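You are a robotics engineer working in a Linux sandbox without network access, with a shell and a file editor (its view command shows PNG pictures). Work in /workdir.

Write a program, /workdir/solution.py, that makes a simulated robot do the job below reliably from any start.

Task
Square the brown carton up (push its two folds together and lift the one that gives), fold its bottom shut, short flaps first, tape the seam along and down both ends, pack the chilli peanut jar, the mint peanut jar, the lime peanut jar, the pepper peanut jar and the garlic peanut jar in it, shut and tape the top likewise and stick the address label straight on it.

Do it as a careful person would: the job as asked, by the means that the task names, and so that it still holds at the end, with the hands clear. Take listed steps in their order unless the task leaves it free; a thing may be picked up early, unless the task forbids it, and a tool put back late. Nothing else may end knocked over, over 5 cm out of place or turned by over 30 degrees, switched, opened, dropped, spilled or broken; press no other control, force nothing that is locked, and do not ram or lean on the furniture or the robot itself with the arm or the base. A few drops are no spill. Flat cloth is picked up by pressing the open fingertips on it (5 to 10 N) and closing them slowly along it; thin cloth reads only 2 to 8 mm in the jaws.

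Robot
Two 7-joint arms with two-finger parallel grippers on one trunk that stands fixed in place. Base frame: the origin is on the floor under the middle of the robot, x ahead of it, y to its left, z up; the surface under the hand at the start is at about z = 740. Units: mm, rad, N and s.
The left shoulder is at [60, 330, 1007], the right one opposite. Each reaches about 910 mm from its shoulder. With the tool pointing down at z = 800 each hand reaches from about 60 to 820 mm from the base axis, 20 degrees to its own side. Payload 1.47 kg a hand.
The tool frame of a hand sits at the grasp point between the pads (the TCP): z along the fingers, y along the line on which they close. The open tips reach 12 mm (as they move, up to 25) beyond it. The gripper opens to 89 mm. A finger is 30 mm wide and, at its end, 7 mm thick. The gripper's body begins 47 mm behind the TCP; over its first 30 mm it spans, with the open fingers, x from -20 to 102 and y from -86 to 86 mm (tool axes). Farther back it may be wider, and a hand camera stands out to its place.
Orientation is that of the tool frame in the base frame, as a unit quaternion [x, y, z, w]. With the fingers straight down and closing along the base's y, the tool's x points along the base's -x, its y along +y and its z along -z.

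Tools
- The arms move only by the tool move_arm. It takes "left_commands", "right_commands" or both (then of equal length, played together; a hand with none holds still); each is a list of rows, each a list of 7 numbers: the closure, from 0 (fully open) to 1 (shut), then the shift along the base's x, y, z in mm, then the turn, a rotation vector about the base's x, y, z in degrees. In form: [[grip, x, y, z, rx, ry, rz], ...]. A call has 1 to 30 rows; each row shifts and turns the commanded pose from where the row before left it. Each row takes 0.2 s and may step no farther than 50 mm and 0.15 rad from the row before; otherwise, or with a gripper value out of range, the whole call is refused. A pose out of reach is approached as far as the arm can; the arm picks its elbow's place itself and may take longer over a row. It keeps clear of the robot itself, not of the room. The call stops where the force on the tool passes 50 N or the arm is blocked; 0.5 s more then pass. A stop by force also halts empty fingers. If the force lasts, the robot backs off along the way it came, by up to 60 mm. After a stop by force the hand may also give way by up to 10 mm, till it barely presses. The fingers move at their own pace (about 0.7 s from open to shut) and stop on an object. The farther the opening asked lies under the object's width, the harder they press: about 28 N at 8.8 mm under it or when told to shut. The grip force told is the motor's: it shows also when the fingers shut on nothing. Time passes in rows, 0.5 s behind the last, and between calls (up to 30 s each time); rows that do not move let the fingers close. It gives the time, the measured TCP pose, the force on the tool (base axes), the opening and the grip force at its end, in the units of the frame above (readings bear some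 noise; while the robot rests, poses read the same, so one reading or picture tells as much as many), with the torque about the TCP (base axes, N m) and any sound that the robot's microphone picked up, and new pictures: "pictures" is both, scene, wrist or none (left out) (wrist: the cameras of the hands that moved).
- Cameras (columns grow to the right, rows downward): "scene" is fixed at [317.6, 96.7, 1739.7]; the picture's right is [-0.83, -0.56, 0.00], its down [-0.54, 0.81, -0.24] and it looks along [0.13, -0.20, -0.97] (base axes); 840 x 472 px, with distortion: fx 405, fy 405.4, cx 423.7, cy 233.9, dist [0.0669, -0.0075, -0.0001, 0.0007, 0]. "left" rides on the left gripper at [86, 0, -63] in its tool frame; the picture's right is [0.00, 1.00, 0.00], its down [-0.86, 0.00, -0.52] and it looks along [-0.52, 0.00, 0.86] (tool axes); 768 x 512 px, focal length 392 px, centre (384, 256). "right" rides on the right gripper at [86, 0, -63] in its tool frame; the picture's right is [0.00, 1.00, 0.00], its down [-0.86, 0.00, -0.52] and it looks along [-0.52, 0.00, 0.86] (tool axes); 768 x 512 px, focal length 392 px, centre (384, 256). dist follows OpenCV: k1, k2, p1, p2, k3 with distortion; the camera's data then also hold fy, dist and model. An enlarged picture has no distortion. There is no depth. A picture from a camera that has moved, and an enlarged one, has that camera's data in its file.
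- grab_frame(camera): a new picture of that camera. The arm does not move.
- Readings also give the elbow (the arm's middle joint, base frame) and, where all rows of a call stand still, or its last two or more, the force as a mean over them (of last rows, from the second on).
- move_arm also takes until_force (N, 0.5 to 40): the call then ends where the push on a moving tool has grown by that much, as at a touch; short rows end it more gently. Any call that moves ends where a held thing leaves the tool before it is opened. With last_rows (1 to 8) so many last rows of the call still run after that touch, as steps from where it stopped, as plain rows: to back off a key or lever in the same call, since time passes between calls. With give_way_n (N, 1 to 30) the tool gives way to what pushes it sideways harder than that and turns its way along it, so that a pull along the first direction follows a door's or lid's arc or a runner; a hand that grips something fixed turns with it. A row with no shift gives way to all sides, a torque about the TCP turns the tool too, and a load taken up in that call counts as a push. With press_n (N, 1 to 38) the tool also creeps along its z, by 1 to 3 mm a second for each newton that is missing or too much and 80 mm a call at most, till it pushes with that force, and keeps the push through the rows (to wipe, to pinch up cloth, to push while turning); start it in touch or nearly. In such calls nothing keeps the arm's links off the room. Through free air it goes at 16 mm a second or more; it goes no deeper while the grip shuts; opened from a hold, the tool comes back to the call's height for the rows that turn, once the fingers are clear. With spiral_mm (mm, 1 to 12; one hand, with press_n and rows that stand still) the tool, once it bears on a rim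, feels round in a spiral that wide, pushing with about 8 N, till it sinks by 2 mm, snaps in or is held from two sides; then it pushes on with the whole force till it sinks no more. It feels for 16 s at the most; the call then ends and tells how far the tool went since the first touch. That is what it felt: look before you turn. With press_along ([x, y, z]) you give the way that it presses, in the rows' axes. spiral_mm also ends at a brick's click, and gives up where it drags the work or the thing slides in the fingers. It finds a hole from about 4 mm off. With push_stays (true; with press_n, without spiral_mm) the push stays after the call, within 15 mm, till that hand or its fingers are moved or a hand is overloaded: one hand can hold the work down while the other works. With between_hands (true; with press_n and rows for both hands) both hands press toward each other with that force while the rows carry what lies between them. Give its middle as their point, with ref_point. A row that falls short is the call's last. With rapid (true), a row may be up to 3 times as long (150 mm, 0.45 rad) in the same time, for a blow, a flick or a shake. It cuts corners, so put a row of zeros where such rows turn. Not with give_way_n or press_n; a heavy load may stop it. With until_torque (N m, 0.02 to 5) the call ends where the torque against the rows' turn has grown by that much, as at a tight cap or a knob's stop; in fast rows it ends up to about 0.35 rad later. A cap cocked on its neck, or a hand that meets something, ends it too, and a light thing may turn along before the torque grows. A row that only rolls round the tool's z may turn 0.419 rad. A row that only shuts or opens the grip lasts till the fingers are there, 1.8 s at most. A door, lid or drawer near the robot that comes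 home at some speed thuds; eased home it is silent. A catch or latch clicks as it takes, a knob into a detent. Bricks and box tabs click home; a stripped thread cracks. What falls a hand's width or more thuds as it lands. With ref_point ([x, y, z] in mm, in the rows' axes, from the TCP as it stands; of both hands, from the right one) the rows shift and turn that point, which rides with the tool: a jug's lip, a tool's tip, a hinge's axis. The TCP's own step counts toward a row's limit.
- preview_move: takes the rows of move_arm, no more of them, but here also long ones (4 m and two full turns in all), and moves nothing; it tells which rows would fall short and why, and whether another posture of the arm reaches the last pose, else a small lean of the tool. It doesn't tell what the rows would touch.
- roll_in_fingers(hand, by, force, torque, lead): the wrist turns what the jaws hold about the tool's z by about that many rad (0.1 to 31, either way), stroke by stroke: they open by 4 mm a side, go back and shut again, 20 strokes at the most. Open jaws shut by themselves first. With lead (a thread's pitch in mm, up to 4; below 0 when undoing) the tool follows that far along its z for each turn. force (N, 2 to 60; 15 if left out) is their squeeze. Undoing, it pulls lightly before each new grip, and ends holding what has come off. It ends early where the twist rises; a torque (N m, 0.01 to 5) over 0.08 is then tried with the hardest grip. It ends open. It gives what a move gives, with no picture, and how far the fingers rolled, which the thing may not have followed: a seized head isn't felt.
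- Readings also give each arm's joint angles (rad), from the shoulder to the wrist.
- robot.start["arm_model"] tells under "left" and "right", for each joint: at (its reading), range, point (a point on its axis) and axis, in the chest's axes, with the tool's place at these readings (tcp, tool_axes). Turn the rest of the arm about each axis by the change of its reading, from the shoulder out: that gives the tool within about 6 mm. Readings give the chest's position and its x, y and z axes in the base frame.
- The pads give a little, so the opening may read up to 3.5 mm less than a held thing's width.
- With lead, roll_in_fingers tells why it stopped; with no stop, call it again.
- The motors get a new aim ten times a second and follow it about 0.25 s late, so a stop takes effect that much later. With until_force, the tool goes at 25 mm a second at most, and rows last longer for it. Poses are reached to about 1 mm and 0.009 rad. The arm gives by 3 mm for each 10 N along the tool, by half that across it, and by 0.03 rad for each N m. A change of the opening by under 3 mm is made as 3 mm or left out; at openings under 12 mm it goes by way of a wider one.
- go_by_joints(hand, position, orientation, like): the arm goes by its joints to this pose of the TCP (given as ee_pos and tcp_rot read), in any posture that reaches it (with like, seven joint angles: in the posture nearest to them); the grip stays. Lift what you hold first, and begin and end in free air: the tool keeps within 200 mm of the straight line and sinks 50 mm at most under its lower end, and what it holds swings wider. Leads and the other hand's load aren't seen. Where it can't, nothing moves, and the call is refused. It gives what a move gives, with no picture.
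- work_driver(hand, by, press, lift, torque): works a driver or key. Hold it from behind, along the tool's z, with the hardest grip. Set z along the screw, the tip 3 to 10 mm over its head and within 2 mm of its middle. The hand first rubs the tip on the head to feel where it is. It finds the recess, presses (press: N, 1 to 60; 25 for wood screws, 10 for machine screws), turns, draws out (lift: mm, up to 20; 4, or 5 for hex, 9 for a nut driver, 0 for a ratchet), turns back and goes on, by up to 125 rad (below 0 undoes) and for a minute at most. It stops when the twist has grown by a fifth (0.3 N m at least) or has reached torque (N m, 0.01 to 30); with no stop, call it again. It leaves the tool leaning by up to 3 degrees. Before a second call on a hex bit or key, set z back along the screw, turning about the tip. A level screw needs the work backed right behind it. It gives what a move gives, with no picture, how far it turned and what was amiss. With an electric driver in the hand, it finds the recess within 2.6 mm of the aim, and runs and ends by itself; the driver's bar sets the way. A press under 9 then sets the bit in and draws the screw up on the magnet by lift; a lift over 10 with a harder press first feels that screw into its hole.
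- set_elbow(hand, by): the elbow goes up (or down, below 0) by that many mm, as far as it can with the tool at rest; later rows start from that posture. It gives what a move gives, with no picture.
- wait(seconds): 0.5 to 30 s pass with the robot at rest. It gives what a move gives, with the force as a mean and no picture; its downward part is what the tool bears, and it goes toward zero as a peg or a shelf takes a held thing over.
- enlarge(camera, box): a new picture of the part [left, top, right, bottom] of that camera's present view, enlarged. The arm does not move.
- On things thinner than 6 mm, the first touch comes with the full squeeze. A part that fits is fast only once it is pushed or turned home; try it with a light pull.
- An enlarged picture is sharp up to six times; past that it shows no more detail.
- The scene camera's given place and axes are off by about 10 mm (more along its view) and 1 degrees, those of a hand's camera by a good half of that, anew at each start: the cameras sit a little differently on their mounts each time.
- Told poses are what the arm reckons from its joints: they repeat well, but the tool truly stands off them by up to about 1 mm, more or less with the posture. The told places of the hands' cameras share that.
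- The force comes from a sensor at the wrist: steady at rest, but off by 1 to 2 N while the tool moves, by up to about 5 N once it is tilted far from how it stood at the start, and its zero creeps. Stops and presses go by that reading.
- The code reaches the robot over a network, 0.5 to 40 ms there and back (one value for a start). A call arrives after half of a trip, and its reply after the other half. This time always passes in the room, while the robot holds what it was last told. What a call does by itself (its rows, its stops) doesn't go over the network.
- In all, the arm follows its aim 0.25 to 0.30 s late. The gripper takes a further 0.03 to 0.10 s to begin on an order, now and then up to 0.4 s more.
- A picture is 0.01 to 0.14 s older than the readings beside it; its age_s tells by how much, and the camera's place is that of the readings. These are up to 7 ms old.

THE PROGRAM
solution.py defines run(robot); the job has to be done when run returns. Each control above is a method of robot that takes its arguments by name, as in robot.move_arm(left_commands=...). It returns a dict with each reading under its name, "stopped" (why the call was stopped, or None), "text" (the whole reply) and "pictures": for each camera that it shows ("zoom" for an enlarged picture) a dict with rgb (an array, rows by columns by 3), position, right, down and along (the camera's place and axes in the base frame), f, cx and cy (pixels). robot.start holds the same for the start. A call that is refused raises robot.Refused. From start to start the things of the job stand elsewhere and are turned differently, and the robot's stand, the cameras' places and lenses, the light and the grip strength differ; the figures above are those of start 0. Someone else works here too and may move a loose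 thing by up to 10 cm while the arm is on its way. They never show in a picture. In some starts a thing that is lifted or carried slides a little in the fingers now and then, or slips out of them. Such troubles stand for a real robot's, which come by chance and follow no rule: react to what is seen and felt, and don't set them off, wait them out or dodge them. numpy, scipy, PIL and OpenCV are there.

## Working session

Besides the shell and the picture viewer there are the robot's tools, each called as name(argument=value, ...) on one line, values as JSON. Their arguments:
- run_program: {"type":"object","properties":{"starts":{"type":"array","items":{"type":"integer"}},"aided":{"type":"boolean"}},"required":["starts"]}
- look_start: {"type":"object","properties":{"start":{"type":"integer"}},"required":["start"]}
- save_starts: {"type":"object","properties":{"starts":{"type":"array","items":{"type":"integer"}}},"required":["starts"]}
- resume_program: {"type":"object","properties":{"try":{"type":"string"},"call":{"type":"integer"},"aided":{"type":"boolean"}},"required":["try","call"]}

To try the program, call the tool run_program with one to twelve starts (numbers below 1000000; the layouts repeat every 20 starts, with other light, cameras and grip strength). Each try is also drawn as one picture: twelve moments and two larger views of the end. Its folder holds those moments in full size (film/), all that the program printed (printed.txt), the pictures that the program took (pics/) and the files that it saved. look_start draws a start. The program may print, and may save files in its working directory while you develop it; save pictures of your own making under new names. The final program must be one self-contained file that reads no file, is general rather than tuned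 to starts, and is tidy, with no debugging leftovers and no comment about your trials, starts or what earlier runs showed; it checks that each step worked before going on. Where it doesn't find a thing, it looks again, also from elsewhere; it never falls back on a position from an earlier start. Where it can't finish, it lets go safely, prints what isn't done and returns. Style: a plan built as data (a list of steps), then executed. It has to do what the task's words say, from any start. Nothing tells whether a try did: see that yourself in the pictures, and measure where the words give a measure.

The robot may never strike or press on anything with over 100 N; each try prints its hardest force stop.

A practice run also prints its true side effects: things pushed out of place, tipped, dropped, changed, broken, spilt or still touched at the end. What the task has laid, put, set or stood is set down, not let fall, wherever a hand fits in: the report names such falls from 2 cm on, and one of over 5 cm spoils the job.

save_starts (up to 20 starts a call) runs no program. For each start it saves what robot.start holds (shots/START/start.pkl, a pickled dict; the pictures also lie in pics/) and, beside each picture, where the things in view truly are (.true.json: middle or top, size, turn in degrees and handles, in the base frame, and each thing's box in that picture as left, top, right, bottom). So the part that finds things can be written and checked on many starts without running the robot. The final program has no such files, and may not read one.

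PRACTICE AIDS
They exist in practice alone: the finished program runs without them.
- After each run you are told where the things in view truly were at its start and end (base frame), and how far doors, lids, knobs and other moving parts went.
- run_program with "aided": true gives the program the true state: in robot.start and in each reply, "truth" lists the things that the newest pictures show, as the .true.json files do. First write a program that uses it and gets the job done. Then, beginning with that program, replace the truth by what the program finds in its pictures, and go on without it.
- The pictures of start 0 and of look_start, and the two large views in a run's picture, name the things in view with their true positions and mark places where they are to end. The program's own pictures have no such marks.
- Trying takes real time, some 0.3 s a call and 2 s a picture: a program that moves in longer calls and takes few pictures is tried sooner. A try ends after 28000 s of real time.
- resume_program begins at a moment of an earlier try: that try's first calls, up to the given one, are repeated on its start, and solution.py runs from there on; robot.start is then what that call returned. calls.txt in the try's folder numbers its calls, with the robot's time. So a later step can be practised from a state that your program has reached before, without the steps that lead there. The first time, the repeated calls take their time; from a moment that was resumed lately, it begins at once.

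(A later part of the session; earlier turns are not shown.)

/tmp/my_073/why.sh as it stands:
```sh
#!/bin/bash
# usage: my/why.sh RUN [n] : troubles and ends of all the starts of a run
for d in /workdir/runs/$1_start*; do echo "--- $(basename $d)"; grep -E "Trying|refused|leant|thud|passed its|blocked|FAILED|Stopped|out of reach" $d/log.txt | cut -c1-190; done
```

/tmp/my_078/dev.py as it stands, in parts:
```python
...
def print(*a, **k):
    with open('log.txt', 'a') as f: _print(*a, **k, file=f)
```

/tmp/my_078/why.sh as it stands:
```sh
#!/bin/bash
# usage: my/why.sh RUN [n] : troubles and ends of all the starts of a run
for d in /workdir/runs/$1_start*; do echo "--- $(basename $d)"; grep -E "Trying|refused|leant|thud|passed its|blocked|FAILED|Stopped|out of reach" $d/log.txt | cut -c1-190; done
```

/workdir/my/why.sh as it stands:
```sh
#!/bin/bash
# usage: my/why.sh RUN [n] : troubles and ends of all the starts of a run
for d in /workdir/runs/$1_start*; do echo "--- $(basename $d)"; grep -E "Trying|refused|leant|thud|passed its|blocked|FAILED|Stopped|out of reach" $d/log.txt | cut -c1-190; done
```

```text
truly, at the start (base frame, mm): brown carton middle [469.0, -143.0, 742.0], turned -87.0 degrees; chilli peanut jar middle [374.0, 161.0, 788.0], turned -97.0 degrees; brown carton inside top [424.0, -145.0, 838.0], turned -87.0 degrees; mint peanut jar middle [423.0, 71.0, 788.0], turned -88.0 degrees; lime peanut jar middle [466.0, 164.0, 788.0], turned -79.0 degrees; pepper peanut jar middle [515.0, 74.0, 788.0], turned -97.0 degrees; garlic peanut jar middle [558.0, 167.0, 788.0], turned -88.0 degrees; address label middle [682.0, 132.0, 815.0], turned -108.0 degrees; jar board middle [467.0, 118.0, 745.0], turned -88.0 degrees; brown carton left wall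 middle [467.0, -123.0, 749.0], turned to 2.0 degrees (shut 90.0, open 0.0); brown carton left bottom flap middle [373.0, -128.0, 749.0], turned to 0.0 degrees (shut 90.0, open 0.0); brown carton front bottom flap middle [370.0, -148.0, 742.0], turned to 0.0 degrees (shut 90.0, open 0.0); brown carton left top flap middle [562.0, -118.0, 749.0], turned to 0.0 degrees (shut 90.0, open 0.0); brown carton front top flap middle [567.0, -138.0, 742.0], turned to 0.0 degrees (shut 90.0, open 0.0); brown carton back wall middle [479.0, -333.0, 752.0], turned to 178.0 degrees (shut 90.0, open 0.0); brown carton back bottom flap middle [380.0, -338.0, 752.0], turned to 0.0 degrees (shut 90.0, open 0.0)
truly, at the end (base frame, mm): brown carton middle [448.0, -222.0, 792.0], turned 137.0 degrees; address label middle [480.0, -182.0, 845.0], turned -133.0 degrees; brown carton front top flap middle [480.0, -187.0, 843.0], turned to 90.2 degrees (shut 90.0, open 0.0); brown carton left top flap middle [560.0, -197.0, 839.0], turned to 89.9 degrees (shut 90.0, open 0.0); brown carton back top flap middle [542.0, -111.0, 843.0], turned to 90.2 degrees (shut 90.0, open 0.0); brown carton right top flap middle [461.0, -101.0, 839.0], turned to 89.9 degrees (shut 90.0, open 0.0); brown carton right wall middle [425.0, -70.0, 792.0], turned to 88.0 degrees (shut 90.0, open 0.0); brown carton left wall middle [597.0, -228.0, 792.0], turned to 88.0 degrees (shut 90.0, open 0.0); brown carton back wall middle [574.0, -76.0, 792.0], turned to 92.0 degrees (shut 90.0, open 0.0); jar board middle [467.0, 118.0, 745.0], turned -88.0 degrees; label feeder middle [706.0, 124.0, 777.0], turned -108.0 degrees; leaflet middle [838.0, -217.0, 873.0], turned -76.0 degrees; red tape gun middle [509.0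, -558.0, 769.0], turned 8.0 degrees
truly, parts that move: brown carton left wall turns from 90 (shut) to 0 (open) degrees: 2 at the start, 2 to 127.9 on the way, 88 at the end; brown carton left bottom flap turns from 90 (shut) to 0 (open) degrees: 0 at the start, -0.3 to 90 on the way, 89.8 at the end; brown carton front bottom flap turns from 90 (shut) to 0 (open) degrees: 0 at the start, -4.9 to 90.3 on the way, 90 at the end; brown carton left top flap turns from 90 (shut) to 0 (open) degrees: 0 at the start, -0.2 to 90.6 on the way, 89.9 at the end; brown carton front top flap turns from 90 (shut) to 0 (open) degrees: 0 at the start, -1.3 to 90.3 on the way, 90.2 at the end; brown carton back wall turns from 90 (shut) to 0 (open) degrees: 178 at the start, 52.1 to 178 on the way, 92 at the end; brown carton back bottom flap turns from 90 (shut) to 0 (open) degrees: 0 at the start, -4.7 to 90.3 on the way, 90 at the end; brown carton back top flap turns from 90 (shut) to 0 (open) degrees: 0 at the start, 0 to 90.3 on the way, 90.2 at the end

start 31: the program ran to its end; ended at 57 s after 28 calls; force stops 1, the hardest at 50 N; side effects: none; picture: runs/079_start31/film.png
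truly, at the start (base frame, mm): brown carton middle [483.0, -135.0, 742.0], turned -77.0 degrees; chilli peanut jar middle [364.0, 183.0, 788.0], turned -106.0 degrees; brown carton inside top [439.0, -145.0, 838.0], turned -77.0 degrees; mint peanut jar middle [399.0, 86.0, 788.0], turned -97.0 degrees; lime peanut jar middle [456.0, 172.0, 788.0], turned -88.0 degrees; pepper peanut jar middle [490.0, 75.0, 788.0], turned -106.0 degrees; garlic peanut jar middle [547.0, 160.0, 788.0], turned -97.0 degrees; address label middle [702.0, 68.0, 815.0], turned -87.0 degrees; brown carton left bottom flap middle [386.0, -137.0, 749.0], turned to 0.0 degrees (shut 90.0, open 0.0); brown carton front bottom flap middle [387.0, -157.0, 742.0], turned to 0.0 degrees (shut 90.0, open 0.0); brown carton left wall middle [479.0, -116.0, 749.0], turned to 2.0 degrees (shut 90.0, open 0.0); jar board middle [450.0, 126.0, 745.0], turned -97.0 degrees; brown carton left top flap middle [571.0, -95.0, 749.0], turned to 0.0 degrees (shut 90.0, open 0.0); brown carton front top flap middle [579.0, -114.0, 742.0], turned to 0.0 degrees (shut 90.0, open 0.0); brown carton back bottom flap middle [428.0, -342.0, 752.0], turned to 0.0 degrees (shut 90.0, open 0.0); brown carton back wall middle [525.0, -321.0, 752.0], turned to 178.0 degrees (shut 90.0, open 0.0)
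truly, at the end (base frame, mm): brown carton middle [481.0, -122.0, 742.0], turned -78.0 degrees; chilli peanut jar middle [364.0, 183.0, 788.0], turned -106.0 degrees; brown carton inside top [437.0, -131.0, 838.0], turned -78.0 degrees; mint peanut jar middle [399.0, 86.0, 788.0], turned -97.0 degrees; lime peanut jar middle [456.0, 172.0, 788.0], turned -88.0 degrees; pepper peanut jar middle [490.0, 75.0, 788.0], turned -106.0 degrees; garlic peanut jar middle [547.0, 160.0, 788.0], turned -97.0 degrees; address label middle [702.0, 68.0, 815.0], turned -87.0 degrees; red tape gun middle [479.0, -536.0, 769.0], turned 2.0 degrees; brown carton right wall middle [525.0, -327.0, 745.0], turned to 2.0 degrees (shut 90.0, open 0.0); brown carton back wall middle [521.0, -307.0, 752.0], turned to 178.0 degrees (shut 90.0, open 0.0); brown carton right top flap middle [618.0, -307.0, 745.0], turned to 0.1 degrees (shut 90.0, open 0.0); brown carton right bottom flap middle [433.0, -347.0, 745.0], turned to -0.0 degrees (shut 90.0, open 0.0); brown carton back top flap middle [618.0, -286.0, 752.0], turned to 0.2 degrees (shut 90.0, open 0.0); brown carton back bottom flap middle [424.0, -328.0, 752.0], turned to 0.2 degrees (shut 90.0, open 0.0); brown carton left wall middle [476.0, -102.0, 749.0], turned to 2.0 degrees (shut 90.0, open 0.0)
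truly, parts that move: brown carton left bottom flap turns from 90 (shut) to 0 (open) degrees: 0 at the start, -0.6 to 0 on the way, -0.6 at the end; brown carton front bottom flap turns from 90 (shut) to 0 (open) degrees: 0 at the start, 0 to 0 on the way, 0 at the end; brown carton left wall turns from 90 (shut) to 0 (open) degrees: 2 at the start, 2 to 2 on the way, 2 at the end; brown carton left top flap turns from 90 (shut) to 0 (open) degrees: 0 at the start, 0 to 0 on the way, 0 at the end; brown carton front top flap turns from 90 (shut) to 0 (open) degrees: 0 at the start, 0 to 0 on the way, 0 at the end; brown carton back bottom flap turns from 90 (shut) to 0 (open) degrees: 0 at the start, 0 to 0.2 on the way, 0.2 at the end; brown carton back wall turns from 90 (shut) to 0 (open) degrees: 178 at the start, 178 to 178 on the way, 178 at the end; brown carton back top flap turns from 90 (shut) to 0 (open) degrees: 0 at the start, 0 to 0.2 on the way, 0.2 at the end

start 34: the program ran to its end; ended at 772 s after 421 calls; force stops 0; side effects: none; picture: runs/079_start34/film.png
truly, at the start (base frame, mm): brown carton middle [452.0, -151.0, 742.0], turned -76.0 degrees; chilli peanut jar middle [343.0, 166.0, 788.0], turned -99.0 degrees; brown carton inside top [409.0, -161.0, 838.0], turned -76.0 degrees; mint peanut jar middle [389.0, 74.0, 788.0], turned -90.0 degrees; lime peanut jar middle [435.0, 166.0, 788.0], turned -81.0 degrees; pepper peanut jar middle [481.0, 74.0, 788.0], turned -99.0 degrees; garlic peanut jar middle [527.0, 166.0, 788.0], turned -90.0 degrees; address label middle [695.0, 72.0, 815.0], turned -90.0 degrees; jar board middle [435.0, 120.0, 745.0], turned -90.0 degrees; brown carton left bottom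 flap middle [355.0, -153.0, 749.0], turned to 0.0 degrees (shut 90.0, open 0.0); brown carton left wall middle [448.0, -131.0, 749.0], turned to 2.0 degrees (shut 90.0, open 0.0); brown carton front bottom flap middle [356.0, -174.0, 742.0], turned to 0.0 degrees (shut 90.0, open 0.0); brown carton left top flap middle [540.0, -109.0, 749.0], turned to 0.0 degrees (shut 90.0, open 0.0); brown carton front top flap middle [549.0, -128.0, 742.0], turned to 0.0 degrees (shut 90.0, open 0.0); brown carton back bottom flap middle [401.0, -359.0, 752.0], turned to 0.0 degrees (shut 90.0, open 0.0); brown carton back wall middle [497.0, -335.0, 752.0], turned to 178.0 degrees (shut 90.0, open 0.0)
truly, at the end (base frame, mm): brown carton middle [442.0, -224.0, 792.0], turned 136.0 degrees; address label middle [477.0, -185.0, 845.0], turned -135.0 degrees; brown carton front top flap middle [476.0, -190.0, 843.0], turned to 90.1 degrees (shut 90.0, open 0.0); brown carton left top flap middle [556.0, -201.0, 839.0], turned to 89.9 degrees (shut 90.0, open 0.0); brown carton back top flap middle [539.0, -115.0, 843.0], turned to 90.1 degrees (shut 90.0, open 0.0); brown carton right top flap middle [459.0, -104.0, 839.0], turned to 89.9 degrees (shut 90.0, open 0.0); brown carton right wall middle [424.0, -71.0, 792.0], turned to 88.0 degrees (shut 90.0, open 0.0); brown carton left wall middle [592.0, -234.0, 792.0], turned to 88.0 degrees (shut 90.0, open 0.0); brown carton back wall middle [573.0, -81.0, 792.0], turned to 92.0 degrees (shut 90.0, open 0.0); jar board middle [435.0, 120.0, 745.0], turned -90.0 degrees; label feeder middle [721.0, 72.0, 777.0], turned -90.0 degrees; leaflet middle [856.0, -217.0, 873.0], turned -90.0 degrees; red tape gun middle [478.0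, -542.0, 769.0], turned 0.0 degrees
truly, parts that move: brown carton left bottom flap turns from 90 (shut) to 0 (open) degrees: 0 at the start, 0 to 90 on the way, 89.8 at the end; brown carton left wall turns from 90 (shut) to 0 (open) degrees: 2 at the start, 2 to 128.3 on the way, 88 at the end; brown carton front bottom flap turns from 90 (shut) to 0 (open) degrees: 0 at the start, -4.7 to 90.3 on the way, 90 at the end; brown carton left top flap turns from 90 (shut) to 0 (open) degrees: 0 at the start, -0.5 to 90.9 on the way, 89.9 at the end; brown carton front top flap turns from 90 (shut) to 0 (open) degrees: 0 at the start, -0.3 to 90.3 on the way, 90.1 at the end; brown carton back bottom flap turns from 90 (shut) to 0 (open) degrees: 0 at the start, -4.3 to 90.3 on the way, 90 at the end; brown carton back wall turns from 90 (shut) to 0 (open) degrees: 178 at the start, 51.7 to 178 on the way, 92 at the end; brown carton back top flap turns from 90 (shut) to 0 (open) degrees: 0 at the start, 0 to 90.3 on the way, 90.1 at the end
```

```bash
cd /workdir; my/why.sh 079 | grep -v "refused it found" | cut -c1-150; echo; echo ==== 19; cut -c1-170 runs/079_start19/log.txt | tail -22; echo ==== 31; cut -c1-190 runs/079_start31/log.txt | tail -14
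```

```text
--- 079_start16
Trying again: the pepper jar is not between the fingers.
--- 079_start19
FAILED stand it bottom up | the carton is not between the hands
Stopped: the carton is not between the hands.
--- 079_start22
Trying again: the chilli jar is not between the fingers.
--- 079_start23
   [98 move_arm] heard: thud | stopped in row 22 (right hand): the held thing left the tool
Trying again: the tape gun has slipped out of the fingers.
FAILED take the tape gun | the tape gun is not to be seen
Stopped: the tape gun is not to be seen.
--- 079_start24
--- 079_start25
   [206 move_arm] heard: thud | stopped in row 7 (left hand): the held thing left the tool
Trying again: the chilli jar has slipped out of the fingers.
   [391 move_arm] heard: thud | stopped in row 24 (right hand): the held thing left the tool
FAILED put the tape gun back | the tape gun has slipped out of the fingers
Stopped: the tape gun has slipped out of the fingers.
--- 079_start26
--- 079_start28
Trying again: the tape gun has slipped out of the fingers.
Trying again: the tape gun has slipped out of the fingers.
--- 079_start29
   [221 move_arm] heard: thud | stopped in row 7 (left hand): the held thing left the tool
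Trying again: the mint jar has slipped out of the fingers.
--- 079_start31
   [22 move_arm] stopped in row 5 (right hand): the force on the tool passed its limit at 50 N (the readings are from after the stop)
FAILED open the flat carton | stopped in row 5 (right hand): the force on the tool passed its limit at 50 N (the readings are from after the stop); th
Stopped: stopped in row 5 (right hand): the force on the tool passed its limit at 50 N (the readings are from after the stop); the commanded pose is n
--- 079_start34
--- 079_start41
   [286 go_by_joints] heard: thud | stopped (left hand): the held thing left the tool
Trying again: the garlic jar has slipped out of the fingers.

==== 19
[24] lift 30 l p[  2.1 119.8 132.4] F[0.4 9.1 2.9] w0.0 r p[  -2.2 -284.9   28.7] F[ -1.5 -11.1  -0.2] w0.0
[25] lift 40 l p[  2.2 119.4 167.9] F[0.6 7.4 3.5] w0.0 r p[  -2.  -264.6   29.5] F[-0.1 -8.4 -0.9] w0.0
[26] lift 50 l p[  2.3 118.6 198.5] F[0.3 5.8 4.2] w0.0 r p[  -1.7 -239.9   29.9] F[-0.3 -8.2 -0.6] w0.0
[27] lift 60 l p[  1.5 117.7 222.5] F[0.3 5.6 6.4] w0.0 r p[  -1.2 -211.6   29.6] F[-0.5 -8.2 -0.5] w0.0
[28] lift 70 l p[  1.7 106.2 241.1] F[-0.2  4.3  7.3] w0.0 r p[  -0.4 -189.9   30. ] F[ 0.  -8.3  0. ] w0.0
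[29] lift 80 l p[  2.3  68.1 253. ] F[0.9 2.2 6.9] w0.0 r p[  -0.5 -191.    28.7] F[ 0.7 -3.4  0.3] w0.0
[30] lift 90 l p[  1.7  28.6 257.3] F[1.1 1.2 5.9] w0.0 r p[  -0.1 -194.    28.3] F[-0.7 -4.2  3. ] w0.0
[30] along -3.0 l p[  1.7  28.6 257.3] F[1.1 1.2 5.9] w0.0 r p[  -0.1 -194.    28.3] F[-0.7 -4.2  3. ] w0.0
   [33 move_arm] stopped in row 4 (right hand): touch
== 1 open the flat carton 43 t 83 [0.48, 0.22, 0.23, 1.65, -0.08, 1.3, 0.7] [-0.13, -0.18, 0.26, 2.24, 0.69, 1.09, 1.39]
[48] half 93.5 l p[  2.1 117.4   8. ] F[ 0.   0.1 -0.3] w0.0 r p[   2.8 -117.4    8.8] F[ 0.2 -0.3 -0.1] w0.0
[49] half 90.5 l p[  2.  114.1   9. ] F[ 0.2  0.1 -0.1] w0.0 r p[   3.1 -114.1    8.6] F[ 0.1 -0.1 -0.1] w0.0
[50] half 87.5 l p[  1.6 110.9   8.9] F[ 0.1  0.3 -0.1] w0.0 r p[   2.3 -110.9    8.7] F[ 0.1 -0.2 -0.1] w0.0
[51] half 84.5 l p[  2.1 108.    9. ] F[-0.  -0.2  0.2] w0.0 r p[   2.7 -108.7    8.4] F[-0.  -0.2 -0.1] w0.0
[52] half 81.5 l p[  2.  104.9   8.7] F[-0.1  0.  -0.5] w0.0 r p[   2.9 -105.8    8.8] F[-0.1 -0.2 -0.1] w0.0
[53] half 78.5 l p[  1.4 102.5   8.9] F[ 0.3 -0.  -0.4] w0.0 r p[   2.6 -102.4    8.4] F[-0.1 -0.1 -0.1] w0.0
FAILED stand it bottom up | the carton is not between the hands
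[53]  l p[478.1 -94.6 866.9] F[ 0.3 -0.  -0.4] w0.0 r p[ 474.2 -299.5  866.4] F[-0.1 -0.1 -0.1] w0.0
   q [0.24, 0.48, 0.35, 1.96, 1.24, 0.82, -0.31] [-0.3, 0.33, -0.05, 2.11, 0.84, 1.42, -0.65]
   [56] carton [475, -43, 788] yaw -90 tilt 23 in [431, -81, 876]  Bb=0 Fb=-0 Lb=0 Bt=-0 Ft=-0 Lt=0 Bw=157 Lw=23
Stopped: the carton is not between the hands.
Not done: stand it bottom up; square the carton for shutting its bottom; fold its bottom shut; take the tape gun; tape its bottom; put the tape gun back; turn it over; dr
==== 31
[15] see lime jar [469. 148. 750.] 0.0 fit 0.29 moved 27 err [ 13. -24.   0.] 0.0 0.1s
[15] see pepper jar [491.  73. 750.] 0.0 fit 0.63 moved 1 err [ 1. -2.  0.] 0.0 0.1s
[15] see garlic jar [437.  49. 750.] 0.0 fit 0.00 moved 156 err [-110. -111.    0.] 0.0 0.1s
   lane 5 [149.5  48.6 119.1  21.9 119.7]
[19] squeeze 7.0 l p[  6.2 116.6  26.5] F[-1.2  8.3  3.7] w0.0 r p[   3.4 -313.4   30. ] F[  0.6 -10.7   0.9] w0.0
[20] squeeze 11.0 l p[  6.5 116.4  26.5] F[-3.4 16.5  8.3] w0.0 r p[   2.6 -313.    30.3] F[  1.2 -16.3   0.5] w0.0
[21] lift 10 l p[  7.7 118.8  52.7] F[-0.3 15.7 -0.2] w0.0 r p[   1.8 -309.9   28.9] F[  0.3 -16.2   0. ] w0.0
   [22 move_arm] stopped in row 5 (right hand): the force on the tool passed its limit at 50 N (the readings are from after the stop)
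FAILED open the flat carton | stopped in row 5 (right hand): the force on the tool passed its limit at 50 N (the readings are from after the stop); the commanded pose is now the measured one
[22]  l p[463.8 -14.2 829.7] F[-0.2 -0.   0.3] w0.0 r p[ 557.  -427.1  769. ] F[-0.1  0.3  0.2] w0.0
   q [0.61, 0.52, 0.17, 1.73, -0.23, 1.12, 1.13] [0.33, 0.44, -0.45, 2.2, -0.29, 0.46, 1.53]
   [25] carton [481, -122, 742] yaw -78 tilt 0 in [437, -131, 839]  Rb=-0 Bt=0 Lt=0 Rt=0 Bw=178 Lw=2 Rw=2
Stopped: stopped in row 5 (right hand): the force on the tool passed its limit at 50 N (the readings are from after the stop); the commanded pose is now the measured one.
Not done: open the flat carton; stand it bottom up; square the carton for shutting its bottom; fold its bottom shut; take the tape gun; tape its bottom; put the tape gun back; turn it over; 
```

```bash
cd /workdir; python3 - <<'E'
import json,numpy as np
def sh(run,ns):
  print(run)
  for l in open(f'/workdir/runs/{run}/states.jsonl'):
    d=json.loads(l)
    if d['n'] in ns: print(d['n'],d['time'],'L',d['left_ee_pos'],d['left_contact_force'],'R',d['right_ee_pos'],d['right_contact_force'],d['right_wrist_torque'])
sh('079_start19',range(30,46)); sh('079_start16',range(30,44))
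E
grep -E "lift|squeeze|lane|see flat" runs/079_start19/log.txt | head -8| cut -c1-150;  grep -E "lift (70|80|90)|along" runs/079_start16/log.txt | cut -c1-150; grep -hE "along|lift 10 " runs/079*/log.txt | cut -c1-130
```

```text
079_start19
30 60.7 L [478.5, -93.5, 997.3] [0.8, 0.8, 6.0] R [471.1, -316.0, 768.3] [-1.2, -3.7, 3.2] [0.05, 0.06, 0.03]
31 64.7 L [478.5, -94.0, 997.4] [1.6, 0.8, 6.0] R [474.6, -158.1, 1015.5] [0.6, -1.9, 0.7] [0.18, 0.09, 0.05]
32 65.7 L [478.5, -94.0, 997.4] [1.6, 0.7, 6.2] R [474.6, -158.0, 1015.4] [0.2, -2.0, 0.7] [0.2, 0.03, 0.01]
33 67.1 L [478.8, -93.9, 997.4] [0.0, -0.6, 0.5] R [475.3, -158.2, 1005.2] [0.4, -1.7, 0.3] [0.2, 0.06, 0.03]
34 68.2 L [476.7, -93.6, 992.3] [0.0, -0.1, -0.3] R [475.5, -158.3, 1005.4] [0.4, -2.0, 0.5] [0.22, 0.05, 0.03]
35 70.0 L [476.7, -93.5, 992.4] [-0.1, -0.1, -0.1] R [475.3, -156.5, 1002.3] [0.6, -1.8, 0.7] [0.18, 0.08, 0.05]
36 71.2 L [478.8, -3.5, 1007.2] [-0.3, -0.4, -0.3] R [475.3, -156.6, 1002.3] [0.5, -1.8, 0.4] [0.2, 0.07, 0.03]
37 72.9 L [478.9, -3.3, 1007.5] [-0.5, -0.5, 0.1] R [473.9, -196.7, 998.9] [0.4, -1.7, 0.4] [0.19, 0.06, 0.03]
38 74.7 L [478.9, -3.3, 1007.5] [-0.4, -0.5, 0.3] R [473.0, -235.0, 987.3] [0.5, -1.9, 0.5] [0.2, 0.07, 0.04]
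39 76.5 L [478.9, -3.3, 1007.5] [-0.5, -0.6, 0.2] R [472.0, -271.9, 968.9] [0.4, -1.7, 0.4] [0.18, 0.07, 0.04]
40 77.8 L [478.9, -3.3, 1007.5] [-0.7, -0.4, 0.2] R [471.2, -295.5, 952.3] [0.4, -1.6, 0.6] [0.15, 0.06, 0.04]
41 79.6 L [478.9, -3.3, 1007.5] [-0.4, -0.5, 0.1] R [472.3, -253.5, 976.0] [0.3, -2.0, 0.5] [0.21, 0.04, 0.02]
42 81.6 L [478.9, -3.3, 1007.5] [-0.5, -0.4, 0.1] R [473.3, -196.8, 992.4] [0.4, -1.9, 0.2] [0.22, 0.06, 0.03]
43 83.2 L [478.9, -3.3, 1007.5] [-0.5, -0.3, 0.0] R [474.5, -160.6, 994.9] [0.2, -1.9, 0.3] [0.22, 0.04, 0.02]
44 85.7 L [479.9, -64.1, 866.4] [-0.6, -0.2, -0.2] R [474.4, -160.8, 994.8] [0.5, -1.8, 0.3] [0.21, 0.07, 0.03]
45 86.9 L [480.2, -75.4, 866.3] [-1.0, -0.1, -0.2] R [474.5, -160.8, 994.8] [0.5, -1.9, 0.4] [0.2, 0.06, 0.04]
079_start16
30 59.6 L [476.4, -93.9, 996.6] [1.8, 1.0, 7.7] R [472.2, -315.9, 769.3] [-0.1, -0.9, 4.1] [-0.05, -0.01, 0.01]
31 62.9 L [476.7, -93.6, 996.6] [2.1, 0.9, 7.7] R [474.2, -157.2, 1014.9] [0.0, 0.2, -0.1] [0.02, 0.0, 0.03]
32 63.9 L [476.7, -93.6, 996.6] [2.2, 0.9, 7.6] R [474.3, -157.7, 1015.2] [-0.2, 0.4, 0.3] [-0.04, -0.03, 0.01]
33 65.2 L [477.0, -93.5, 996.9] [0.4, 0.6, 1.5] R [475.4, -157.7, 1007.0] [0.3, 0.2, 0.7] [0.02, 0.0, 0.03]
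34 66.2 L [476.8, -94.0, 996.4] [2.4, 0.5, 7.2] R [474.1, -157.4, 1006.9] [0.0, 0.6, 0.4] [-0.01, 0.01, 0.03]
35 67.1 L [476.6, -94.4, 996.5] [2.3, 0.8, 7.4] R [473.5, -158.3, 1006.9] [0.6, 0.3, 4.9] [0.05, -0.02, 0.04]
36 68.3 L [475.7, -4.4, 1004.7] [0.1, 0.0, -0.4] R [473.8, -158.3, 1006.8] [0.8, 0.8, 4.3] [0.04, -0.08, -0.01]
37 70.0 L [476.1, -4.2, 1005.4] [0.3, 0.2, 0.0] R [472.8, -198.6, 1002.9] [1.0, 0.2, 4.9] [0.0, -0.06, 0.01]
38 71.7 L [476.1, -4.2, 1005.4] [0.2, 0.3, -0.1] R [473.1, -237.8, 992.3] [1.0, -0.6, 4.4] [-0.05, -0.06, 0.0]
39 73.5 L [476.1, -4.2, 1005.4] [0.3, 0.3, 0.0] R [471.2, -274.6, 975.0] [1.2, -1.4, 4.1] [-0.06, -0.02, 0.03]
40 74.8 L [476.1, -4.2, 1005.4] [0.3, 0.2, 0.1] R [470.8, -296.6, 956.8] [0.1, 0.6, 0.8] [-0.04, -0.01, 0.02]
41 76.5 L [476.0, -4.2, 1005.4] [0.3, 0.3, 0.0] R [471.8, -255.5, 981.0] [-0.8, 0.0, 1.7] [-0.03, 0.0, 0.01]
42 78.5 L [475.9, -4.1, 1005.4] [0.3, 0.2, 0.0] R [473.4, -199.1, 1001.2] [-2.0, -1.0, 7.2] [-0.05, 0.03, -0.01]
43 80.0 L [475.9, -4.1, 1005.4] [0.2, 0.3, 0.0] R [474.5, -162.4, 1006.7] [-1.9, 0.1, 8.7] [-0.03, 0.07, 0.02]
[7] see flat carton [ 475.1 -124.9  740. ] 0.6 fit 0.97 moved 16 err [0.1 0.1 0. ] 0.6 6.1s
[14] see flat carton [ 476.  -122.1  740. ] -1.4 fit 0.73 moved 3 err [1.  2.9 0. ] -1.4 0.9s
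   lane 0 [125.9  23.9 101.8  12.6 113.8]
[19] squeeze 7.0 l p[  2.  118.9  26.6] F[0.1 8.4 2. ] w0.0 r p[  -1.1 -312.1   29.5] F[ -0.9 -11.    3. ] w0.0
[20] squeeze 11.0 l p[  2.5 118.8  26.4] F[-2.1 14.7  5.8] w0.0 r p[  -1.5 -311.8   29.6] F[ -1.5 -16.5   4.8] w0.0
[21] squeeze 12.6 l p[  3.1 118.8  26.5] F[-1.9 17.   6.4] w0.0 r p[  -1.4 -311.7   29.6] F[ -2.3 -19.5   5.2] w0.0
[22] lift 10 l p[  2.9 121.4  53.1] F[ 0.1 18.4 -0.1] w0.0 r p[  -1.8 -308.5   27.9] F[ -0.7 -19.6   0.7] w0.0
[23] lift 20 l p[  2.8 121.4  93.9] F[ 0.5 15.2  2.7] w0.0 r p[  -1.7 -300.1   27.7] F[ -0.5 -17.8   1. ] w0.0
[28] lift 70 l p[  1.9 106.9 240.9] F[0.5 3.9 5.8] w0.0 r p[   1.3 -189.3   30.5] F[ 0.1 -6.2 -0.2] w0.0
[29] lift 80 l p[  1.8  68.9 252.4] F[1.3 2.4 6.7] w0.0 r p[   1.4 -190.5   29.3] F[ 0.3 -4.1 -0.1] w0.0
[30] lift 90 l p[  1.5  28.7 256.6] F[1.6 0.8 7.6] w0.0 r p[   1.4 -193.3   29.3] F[ 0.1 -0.9  3.9] w0.0
[30] along -1.7 l p[  1.5  28.7 256.6] F[1.6 0.8 7.6] w0.0 r p[   1.4 -193.3   29.3] F[ 0.1 -0.9  3.9] w0.0
[22] lift 10 l p[  3.6 121.5  52.8] F[ 0.4 18.9  0.2] w0.0 r p[  -1.  -308.8   28.2] F[ -0.7 -20.6   1.2] w0.0
[30] along -1.7 l p[  1.5  28.7 256.6] F[1.6 0.8 7.6] w0.0 r p[   1.4 -193.3   29.3] F[ 0.1 -0.9  3.9] w0.0
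[22] lift 10 l p[  2.9 121.4  53.1] F[ 0.1 18.4 -0.1] w0.0 r p[  -1.8 -308.5   27.9] F[ -0.7 -19.6   0.7] w0.0
[30] along -3.0 l p[  1.7  28.6 257.3] F[1.1 1.2 5.9] w0.0 r p[  -0.1 -194.    28.3] F[-0.7 -4.2  3. ] w0.0
[21] lift 10 l p[-28.3 121.   52.7] F[ 0.1 18.4  0.2] w0.0 r p[ -31.1 -308.7   28.2] F[ -0.4 -18.6   0. ] w0.0
[29] along -1.2 l p[-28.   28.3 256.3] F[1.1 1.4 6. ] w0.0 r p[ -29.2 -194.2   28.8] F[-1.2 -2.   3.5] w0.0
[22] lift 10 l p[  2.7 121.9  53.4] F[ 0.3 18.5 -0.1] w0.0 r p[  -1.5 -307.4   28. ] F[ -0.1 -21.1   2.7] w0.0
[30] along -2.7 l p[  2.4  28.1 257.4] F[1.7 1.1 7.4] w0.0 r p[   0.5 -195.    28.3] F[-1.1 -0.4  1.8] w0.0
[22] lift 10 l p[ 33.9 119.4  53.2] F[ 0.3 17.3 -0.1] w0.0 r p[  27.4 -310.    28.7] F[ -0.1 -17.3  -0.3] w0.0
[30] along -1.7 l p[ 32.2  29.1 256.9] F[2.1 0.9 6.4] w0.0 r p[  31.5 -193.3   28.6] F[ 2.4 -2.   0.6] w0.0
[22] lift 10 l p[ 35.1 120.5  53.5] F[ 0.3 17.5 -0.4] w0.0 r p[  26.5 -309.6   28. ] F[ -0.2 -18.    0. ] w0.0
[30] along -2.7 l p[ 32.5  29.8 257.3] F[2.7 1.2 6.4] w0.0 r p[  29.9 -193.5   28.7] F[-0.4 -3.3  1.2] w0.0
[21] lift 10 l p[ 31.3 120.1  53.2] F[-0.4 17.5  0.7] w0.0 r p[  28.  -309.8   28.2] F[  0.5 -17.2  -0.5] w0.0
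[29] along -2.8 l p[ 30.4  28.4 257.2] F[0.6 1.2 6.4] w0.0 r p[  29.8 -194.3   28.1] F[-0.1 -3.1 -1.1] w0.0
[22] lift 10 l p[ -7.3 121.3  51.8] F[ 0.6 19.6  0.4] w0.0 r p[ -12.  -308.2   28.1] F[ -0.1 -19.8   0. ] w0.0
[30] along -2.9 l p[ -8.6  28.6 257.3] F[1.1 0.6 6.7] w0.0 r p[  -9.4 -193.4   28.6] F[-1.2 -0.6  3.5] w0.0
[22] lift 10 l p[-12.2 120.9  52.6] F[ 0.1 19.6  0.3] w0.0 r p[ -17.6 -308.5   28.1] F[  0.2 -19.6  -0.2] w0.0
[30] along -2.2 l p[-14.3  29.2 257. ] F[0.5 1.2 7. ] w0.0 r p[ -15.3 -193.2   28.6] F[-0.8 -1.6  2.9] w0.0
[21] lift 10 l p[  7.7 118.8  52.7] F[-0.3 15.7 -0.2] w0.0 r p[   1.8 -309.9   28.9] F[  0.3 -16.2   0. ] w0.0
[21] lift 10 l p[ 32.5 119.1  53.8] F[ 0.4 16.4  0.1] w0.0 r p[  26.8 -310.8   28.3] F[ -0.3 -16.4   0. ] w0.0
[29] along -1.8 l p[ 32.1  28.9 257. ] F[2.2 0.9 6.3] w0.0 r p[  30.7 -194.8   28.7] F[-0.3 -6.1  1.3] w0.0
[22] lift 10 l p[-27.5 121.3  53.4] F[ 0.  19.5 -0.4] w0.0 r p[ -32.4 -308.6   27.4] F[ -0.1 -19.5   0.2] w0.0
[30] along -2.5 l p[-29.4  28.  257.3] F[0.5 1.1 5.7] w0.0 r p[ -30.1 -193.2   27.8] F[ 0.1 -1.5  0.5] w0.0
```

```bash
cd /workdir; cat my/p2_b.py
```

```text
# ---------------------------------------------------------------- the tape gun
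# The gun's own axes, from its handle: x toward the head, y toward the roll, z up as it lies.

GUN_GRIP, GUN_LEAN = V(45, 0, 1), -33     # the TCP on the handle, and the hand's lean about the line on which it closes
GUN_HANDLE = 22.0                         # its width
TO_ROLLER, ROLLER_RADIUS = V(191.5, -33.5, 0), 12.0
ROLLER_END = Shape('roller', [('dark', drum(0, 0, ROLLER_RADIUS, (26,)) @ rx(90).T)], 6)
END_WALL, LID = 118.6, 5.0                # the outer faces, from the carton's middle and from its upper hinges
FAR, TOP, NEAR = (1, 0), (0, 1), (-1, 0)  # the outward normals (u, z) of the three faces that take tape


def roller_at(carton, u, z, tilt, push=(0, 0), longer=0, lean=GUN_LEAN):
    """The pose that has the roller at u, z over the seam while the carton bears on it with the force given.

    With a positive tilt the gun's head points toward the far end.
    """
    gun = np.stack([V(sin(tilt), 0, -cos(tilt)), V(cos(tilt), 0, sin(tilt)), V(0, -1, 0)], 1)
    lever = gun @ (TO_ROLLER + V(longer, 0, 0))
    force, soft = V(push[0], 0, push[1]), unit(np.cross(lever, V(0, 1, 0)))
    give = 1.5 * (force @ soft) * soft + 0.55 * force
    return Pose(carton.point(*(V(u, 0, z) - give - lever)), carton.R @ gun @ ry(lean) @ DOWN, 0)


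def over_gun(gun, up, opening):
    return gun.hand(GUN_GRIP + up * UP, ry(GUN_LEAN) @ DOWN, opening, part=(0, 0, 0))


def gun_way(carton):
    """The stations at which the gun is turned from lying to upright."""
    return [Pose(V(500, -450, 1130), rz(90) @ ry(11) @ rx(-30) @ ry(-37) @ DOWN, 0), roller_at(carton, 150, 60, -30)]


def take_gun(job):
    """Takes the gun by its handle and turns it upright over the carton."""
    arms = job.arms
    arms.swing('right', over_gun(job.gun, 200, 0), POSTURES['over gun'])
    gun = job.gun = job.close_in(GUN, job.gun, lambda frame: dict(right=[over_gun(frame, 110, 54)]))
    job.gun_home = job.gun_home or gun
    arms.move('right', over_gun(gun, 80, 54), over_gun(gun, 15, 54), step=25)
    arms.move('right', over_gun(gun, 0, 54), step=5)
    arms.grasp('right', GUN.name, GUN_HANDLE)
    arms.move('right', over_gun(gun, 60, 0), step=8)
    show(arms, 'gun', ['right'])
    arms.move('right', over_gun(gun, 250, 0), *gun_way(job.carton), step=25, turn=5.5)


def find_seam(view, carton):
    """The carton's frame, set on the thin dark line between its long flaps."""
    grey = cv2.GaussianBlur(view.rgb.mean(2), (0, 0), 1.2)
    line = np.minimum(1 - grey / (cv2.morphologyEx(grey, cv2.MORPH_CLOSE, np.ones((15, 15))) + 1), 0.4)
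    seam, darkness = view.trace(line, carton.shifted(0, 0, 3.5), 20)
    print('   seam', carton.local(seam.origin), seam.yaw - carton.yaw, round(darkness, 3))  #dev
    if darkness < 0.12:
        raise Failed('the long flaps do not meet in a seam')
    return seam.at_height(carton.origin[2])


class Roller:
    """Rolls the gun over the carton's faces, and corrects its aim by what it sees and feels."""

    def __init__(self, job):
        self.job, self.arms, self.carton = job, job.arms, job.carton
        self.longer, self.lean, self.proud = 3.0, GUN_LEAN - 5.5, {FAR: -2.0, TOP: 0.0, NEAR: 0.0}

    def pose(self, face, at, force=0, gap=0, tilt=None):
        """The roller on a face, at a place u along the top or z down an end."""
        spot = V(at, LID) if face == TOP else V(face[0] * END_WALL, at)
        if tilt is None:
            tilt = {FAR: -37, TOP: np.interp(at, [-END_WALL, -80, 0], [28, 15, 0]), NEAR: 73}[face]
        middle = spot + (ROLLER_RADIUS + gap + self.proud[face]) * V(*face)
        return roller_at(self.carton, *middle, tilt, force * V(*face), self.longer, self.lean)

    def hop(self, *poses):
        self.arms.move('right', *poses, step=14, turn=5)
        self.arms.tare('right')

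    def sight(self):
        """Shows the roller to the left camera, over the seam, and learns how the gun sits in the fingers."""
        u, gap = 5, 18
        aimed = self.carton.shifted(u, 0, LID + ROLLER_RADIUS + gap)
        self.hop(self.pose(TOP, 60, gap=40, tilt=-20), self.pose(TOP, u, gap=gap, tilt=-15))
        for _ in range(5):
            view, = self.job.look('left')
            seen, fit = ROLLER_END.locate([view], aimed, 36, 0)
            eye, end = aimed.local(view.place), aimed.local(seen.point(0, -26, 0))
            _, v, z = eye + (end - eye) * eye[0] / (eye[0] - end[0]) + V(0, 26, 0)
            print('   roller', round(fit, 2), 'aside %.1f longer %.1f' % (v, -z))  #dev
            if DRY: return  #dev
            if fit < 0:
                break
            self.lean -= np.degrees(v / TO_ROLLER[0])
            self.longer -= z
            if fit > 0.5 and np.hypot(v, z) < 4.5:
                return
            self.hop(self.pose(TOP, u, gap=gap, tilt=-15))
        raise Failed('the roller is not to be seen over the seam')

    def press(self, face, at, force):
        """Rolls to a place, and returns once the roller presses there."""
        for _ in range(8):
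            self.arms.move('right', self.pose(face, at, force), step=6, turn=3, rest=1)
            felt = (self.arms.force('right') @ self.carton.R)[::2] @ face
            print('[%d] at %.0f felt %.1f longer %.1f' % (self.arms.robot.n, at, felt, self.longer), V(*self.proud.values()), self.arms.force('right') @ self.carton.R, self.arms.opening('right'), 'left', self.arms.force('left') @ self.carton.R)  #dev
            if DRY: self.arms.heard += 'rip'; return  #dev
            excess = np.clip((felt - force) * (1.2 if face == FAR else 0.5), -3.5, 4)
            if face == TOP:
                self.longer += excess
            else:
                self.proud[face] += excess
            if felt > 0.7 * force:
                return
        raise Failed('the roller does not meet the carton')

    def lay(self, face, *places, force=6.5):
        """Rolls from place to place. Returns whether tape was heard to unwind on each stretch, and not to break."""
        whole = True
        for at in places:
            self.arms.heard = ''
            self.press(face, at, force)
            whole &= 'rip' in self.arms.heard and 'snap' not in self.arms.heard
        return whole

    def cut(self, leg):
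        """Tips the gun until its blade is heard to cut the tape at the near end."""
        self.arms.heard = ''
        for z in (-leg, -47):
            self.arms.move('right', self.pose(NEAR, z, 4, tilt=55), step=5, turn=2.5)
            for tilt in (47, 44, 41, 38):
                self.arms.move('right', self.pose(NEAR, z, 4, tilt=tilt), step=5, turn=2.5, rest=1)
                show(self.arms, f'cut {tilt}', ['right'], K=self.carton)
                if 'snap' in self.arms.heard or DRY:
                    self.arms.move('right', self.pose(NEAR, z, gap=35, tilt=tilt), step=8)
                    return True
        self.arms.move('right', self.pose(NEAR, -leg, gap=35, tilt=45), step=8)
        return False


def brace(job):
    """Moves the left hand off the seam, and holds the carton down beside it."""
    arms, carton = job.arms, job.carton

    def finger(z):
        return carton.hand((-40, 66, z), rx(-42) @ ACROSS, part=(-15, 0, tips(0)))

    if np.linalg.norm(arms.aim['left'].p - finger(0).p) > 25:
        arms.move('left', arms.aim['left'].shifted(20 * UP), finger(25), finger(8), step=15)
        arms.tare('left')
        arms.move('left', finger(-5), step=4, rest=2)
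    arms.press('left', -UP, 22)


def tape_seam(job, leg):
    """Runs one strip up the far end, along the seam and down the near end, and cuts it off."""
    job.arms.press('left', -UP, 22)
    job.carton = find_seam(*job.look('left'), job.carton)
    roller = Roller(job)
    pose, edge = roller.pose, END_WALL - 12
    for _ in range(3):
        roller.sight()
        roller.hop(pose(TOP, 60, gap=30, tilt=-20), pose(TOP, END_WALL + 26, gap=25, tilt=-30), pose(FAR, -leg - 6, gap=12))
        roller.press(FAR, -leg - 6, 6)
        whole = roller.lay(FAR, -25, -3, force=6)
        roller.hop(pose(FAR, -3, gap=5), pose(FAR, LID + 22, tilt=-30), pose(TOP, edge, gap=8))
        roller.press(TOP, edge, 4.5)
        if not (whole & roller.lay(TOP, 80, 45)):
            continue
        brace(job)
        whole = roller.lay(TOP, 0, -45, -78, -edge)
        roller.hop(pose(TOP, -edge, gap=6), pose(TOP, -END_WALL - 18, gap=3, tilt=50), pose(NEAR, -4, gap=9))
        roller.press(NEAR, -4, 6.5)
        whole &= roller.lay(NEAR, -leg)
        whole &= roller.cut(leg)
        roller.hop(roller_at(job.carton, -170, 50, 25), roller_at(job.carton, 0, 60, 0))
        if whole:
            job.look('left')  #dev
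            return
    raise Failed('the tape does not lie in one piece along the seam')


def put_gun_back(job):
    """Takes the left hand off the carton, and lays the gun where it was."""
    arms, gun, carton = job.arms, job.gun_home, job.carton
    here = arms.aim['left']
    arms.move('left', here.shifted(20 * UP), here.shifted(V(-60, 130, 130)))
    arms.move('right', *gun_way(carton)[::-1], over_gun(gun, 250, 0), over_gun(gun, 60, 0), step=25, turn=5.5)
    arms.move('right', over_gun(gun, 1, 0), step=8, rest=1)
    show(arms, 'gun down', ['right'])
    arms.release('right', 54)
    arms.move('right', over_gun(gun, 40, 54), over_gun(gun, 110, 54), step=25, rest=1)
    job.gun, job.gun_home = job.find(GUN, gun, 'right'), None
    arms.move('right', over_gun(gun, 240, 0))
```

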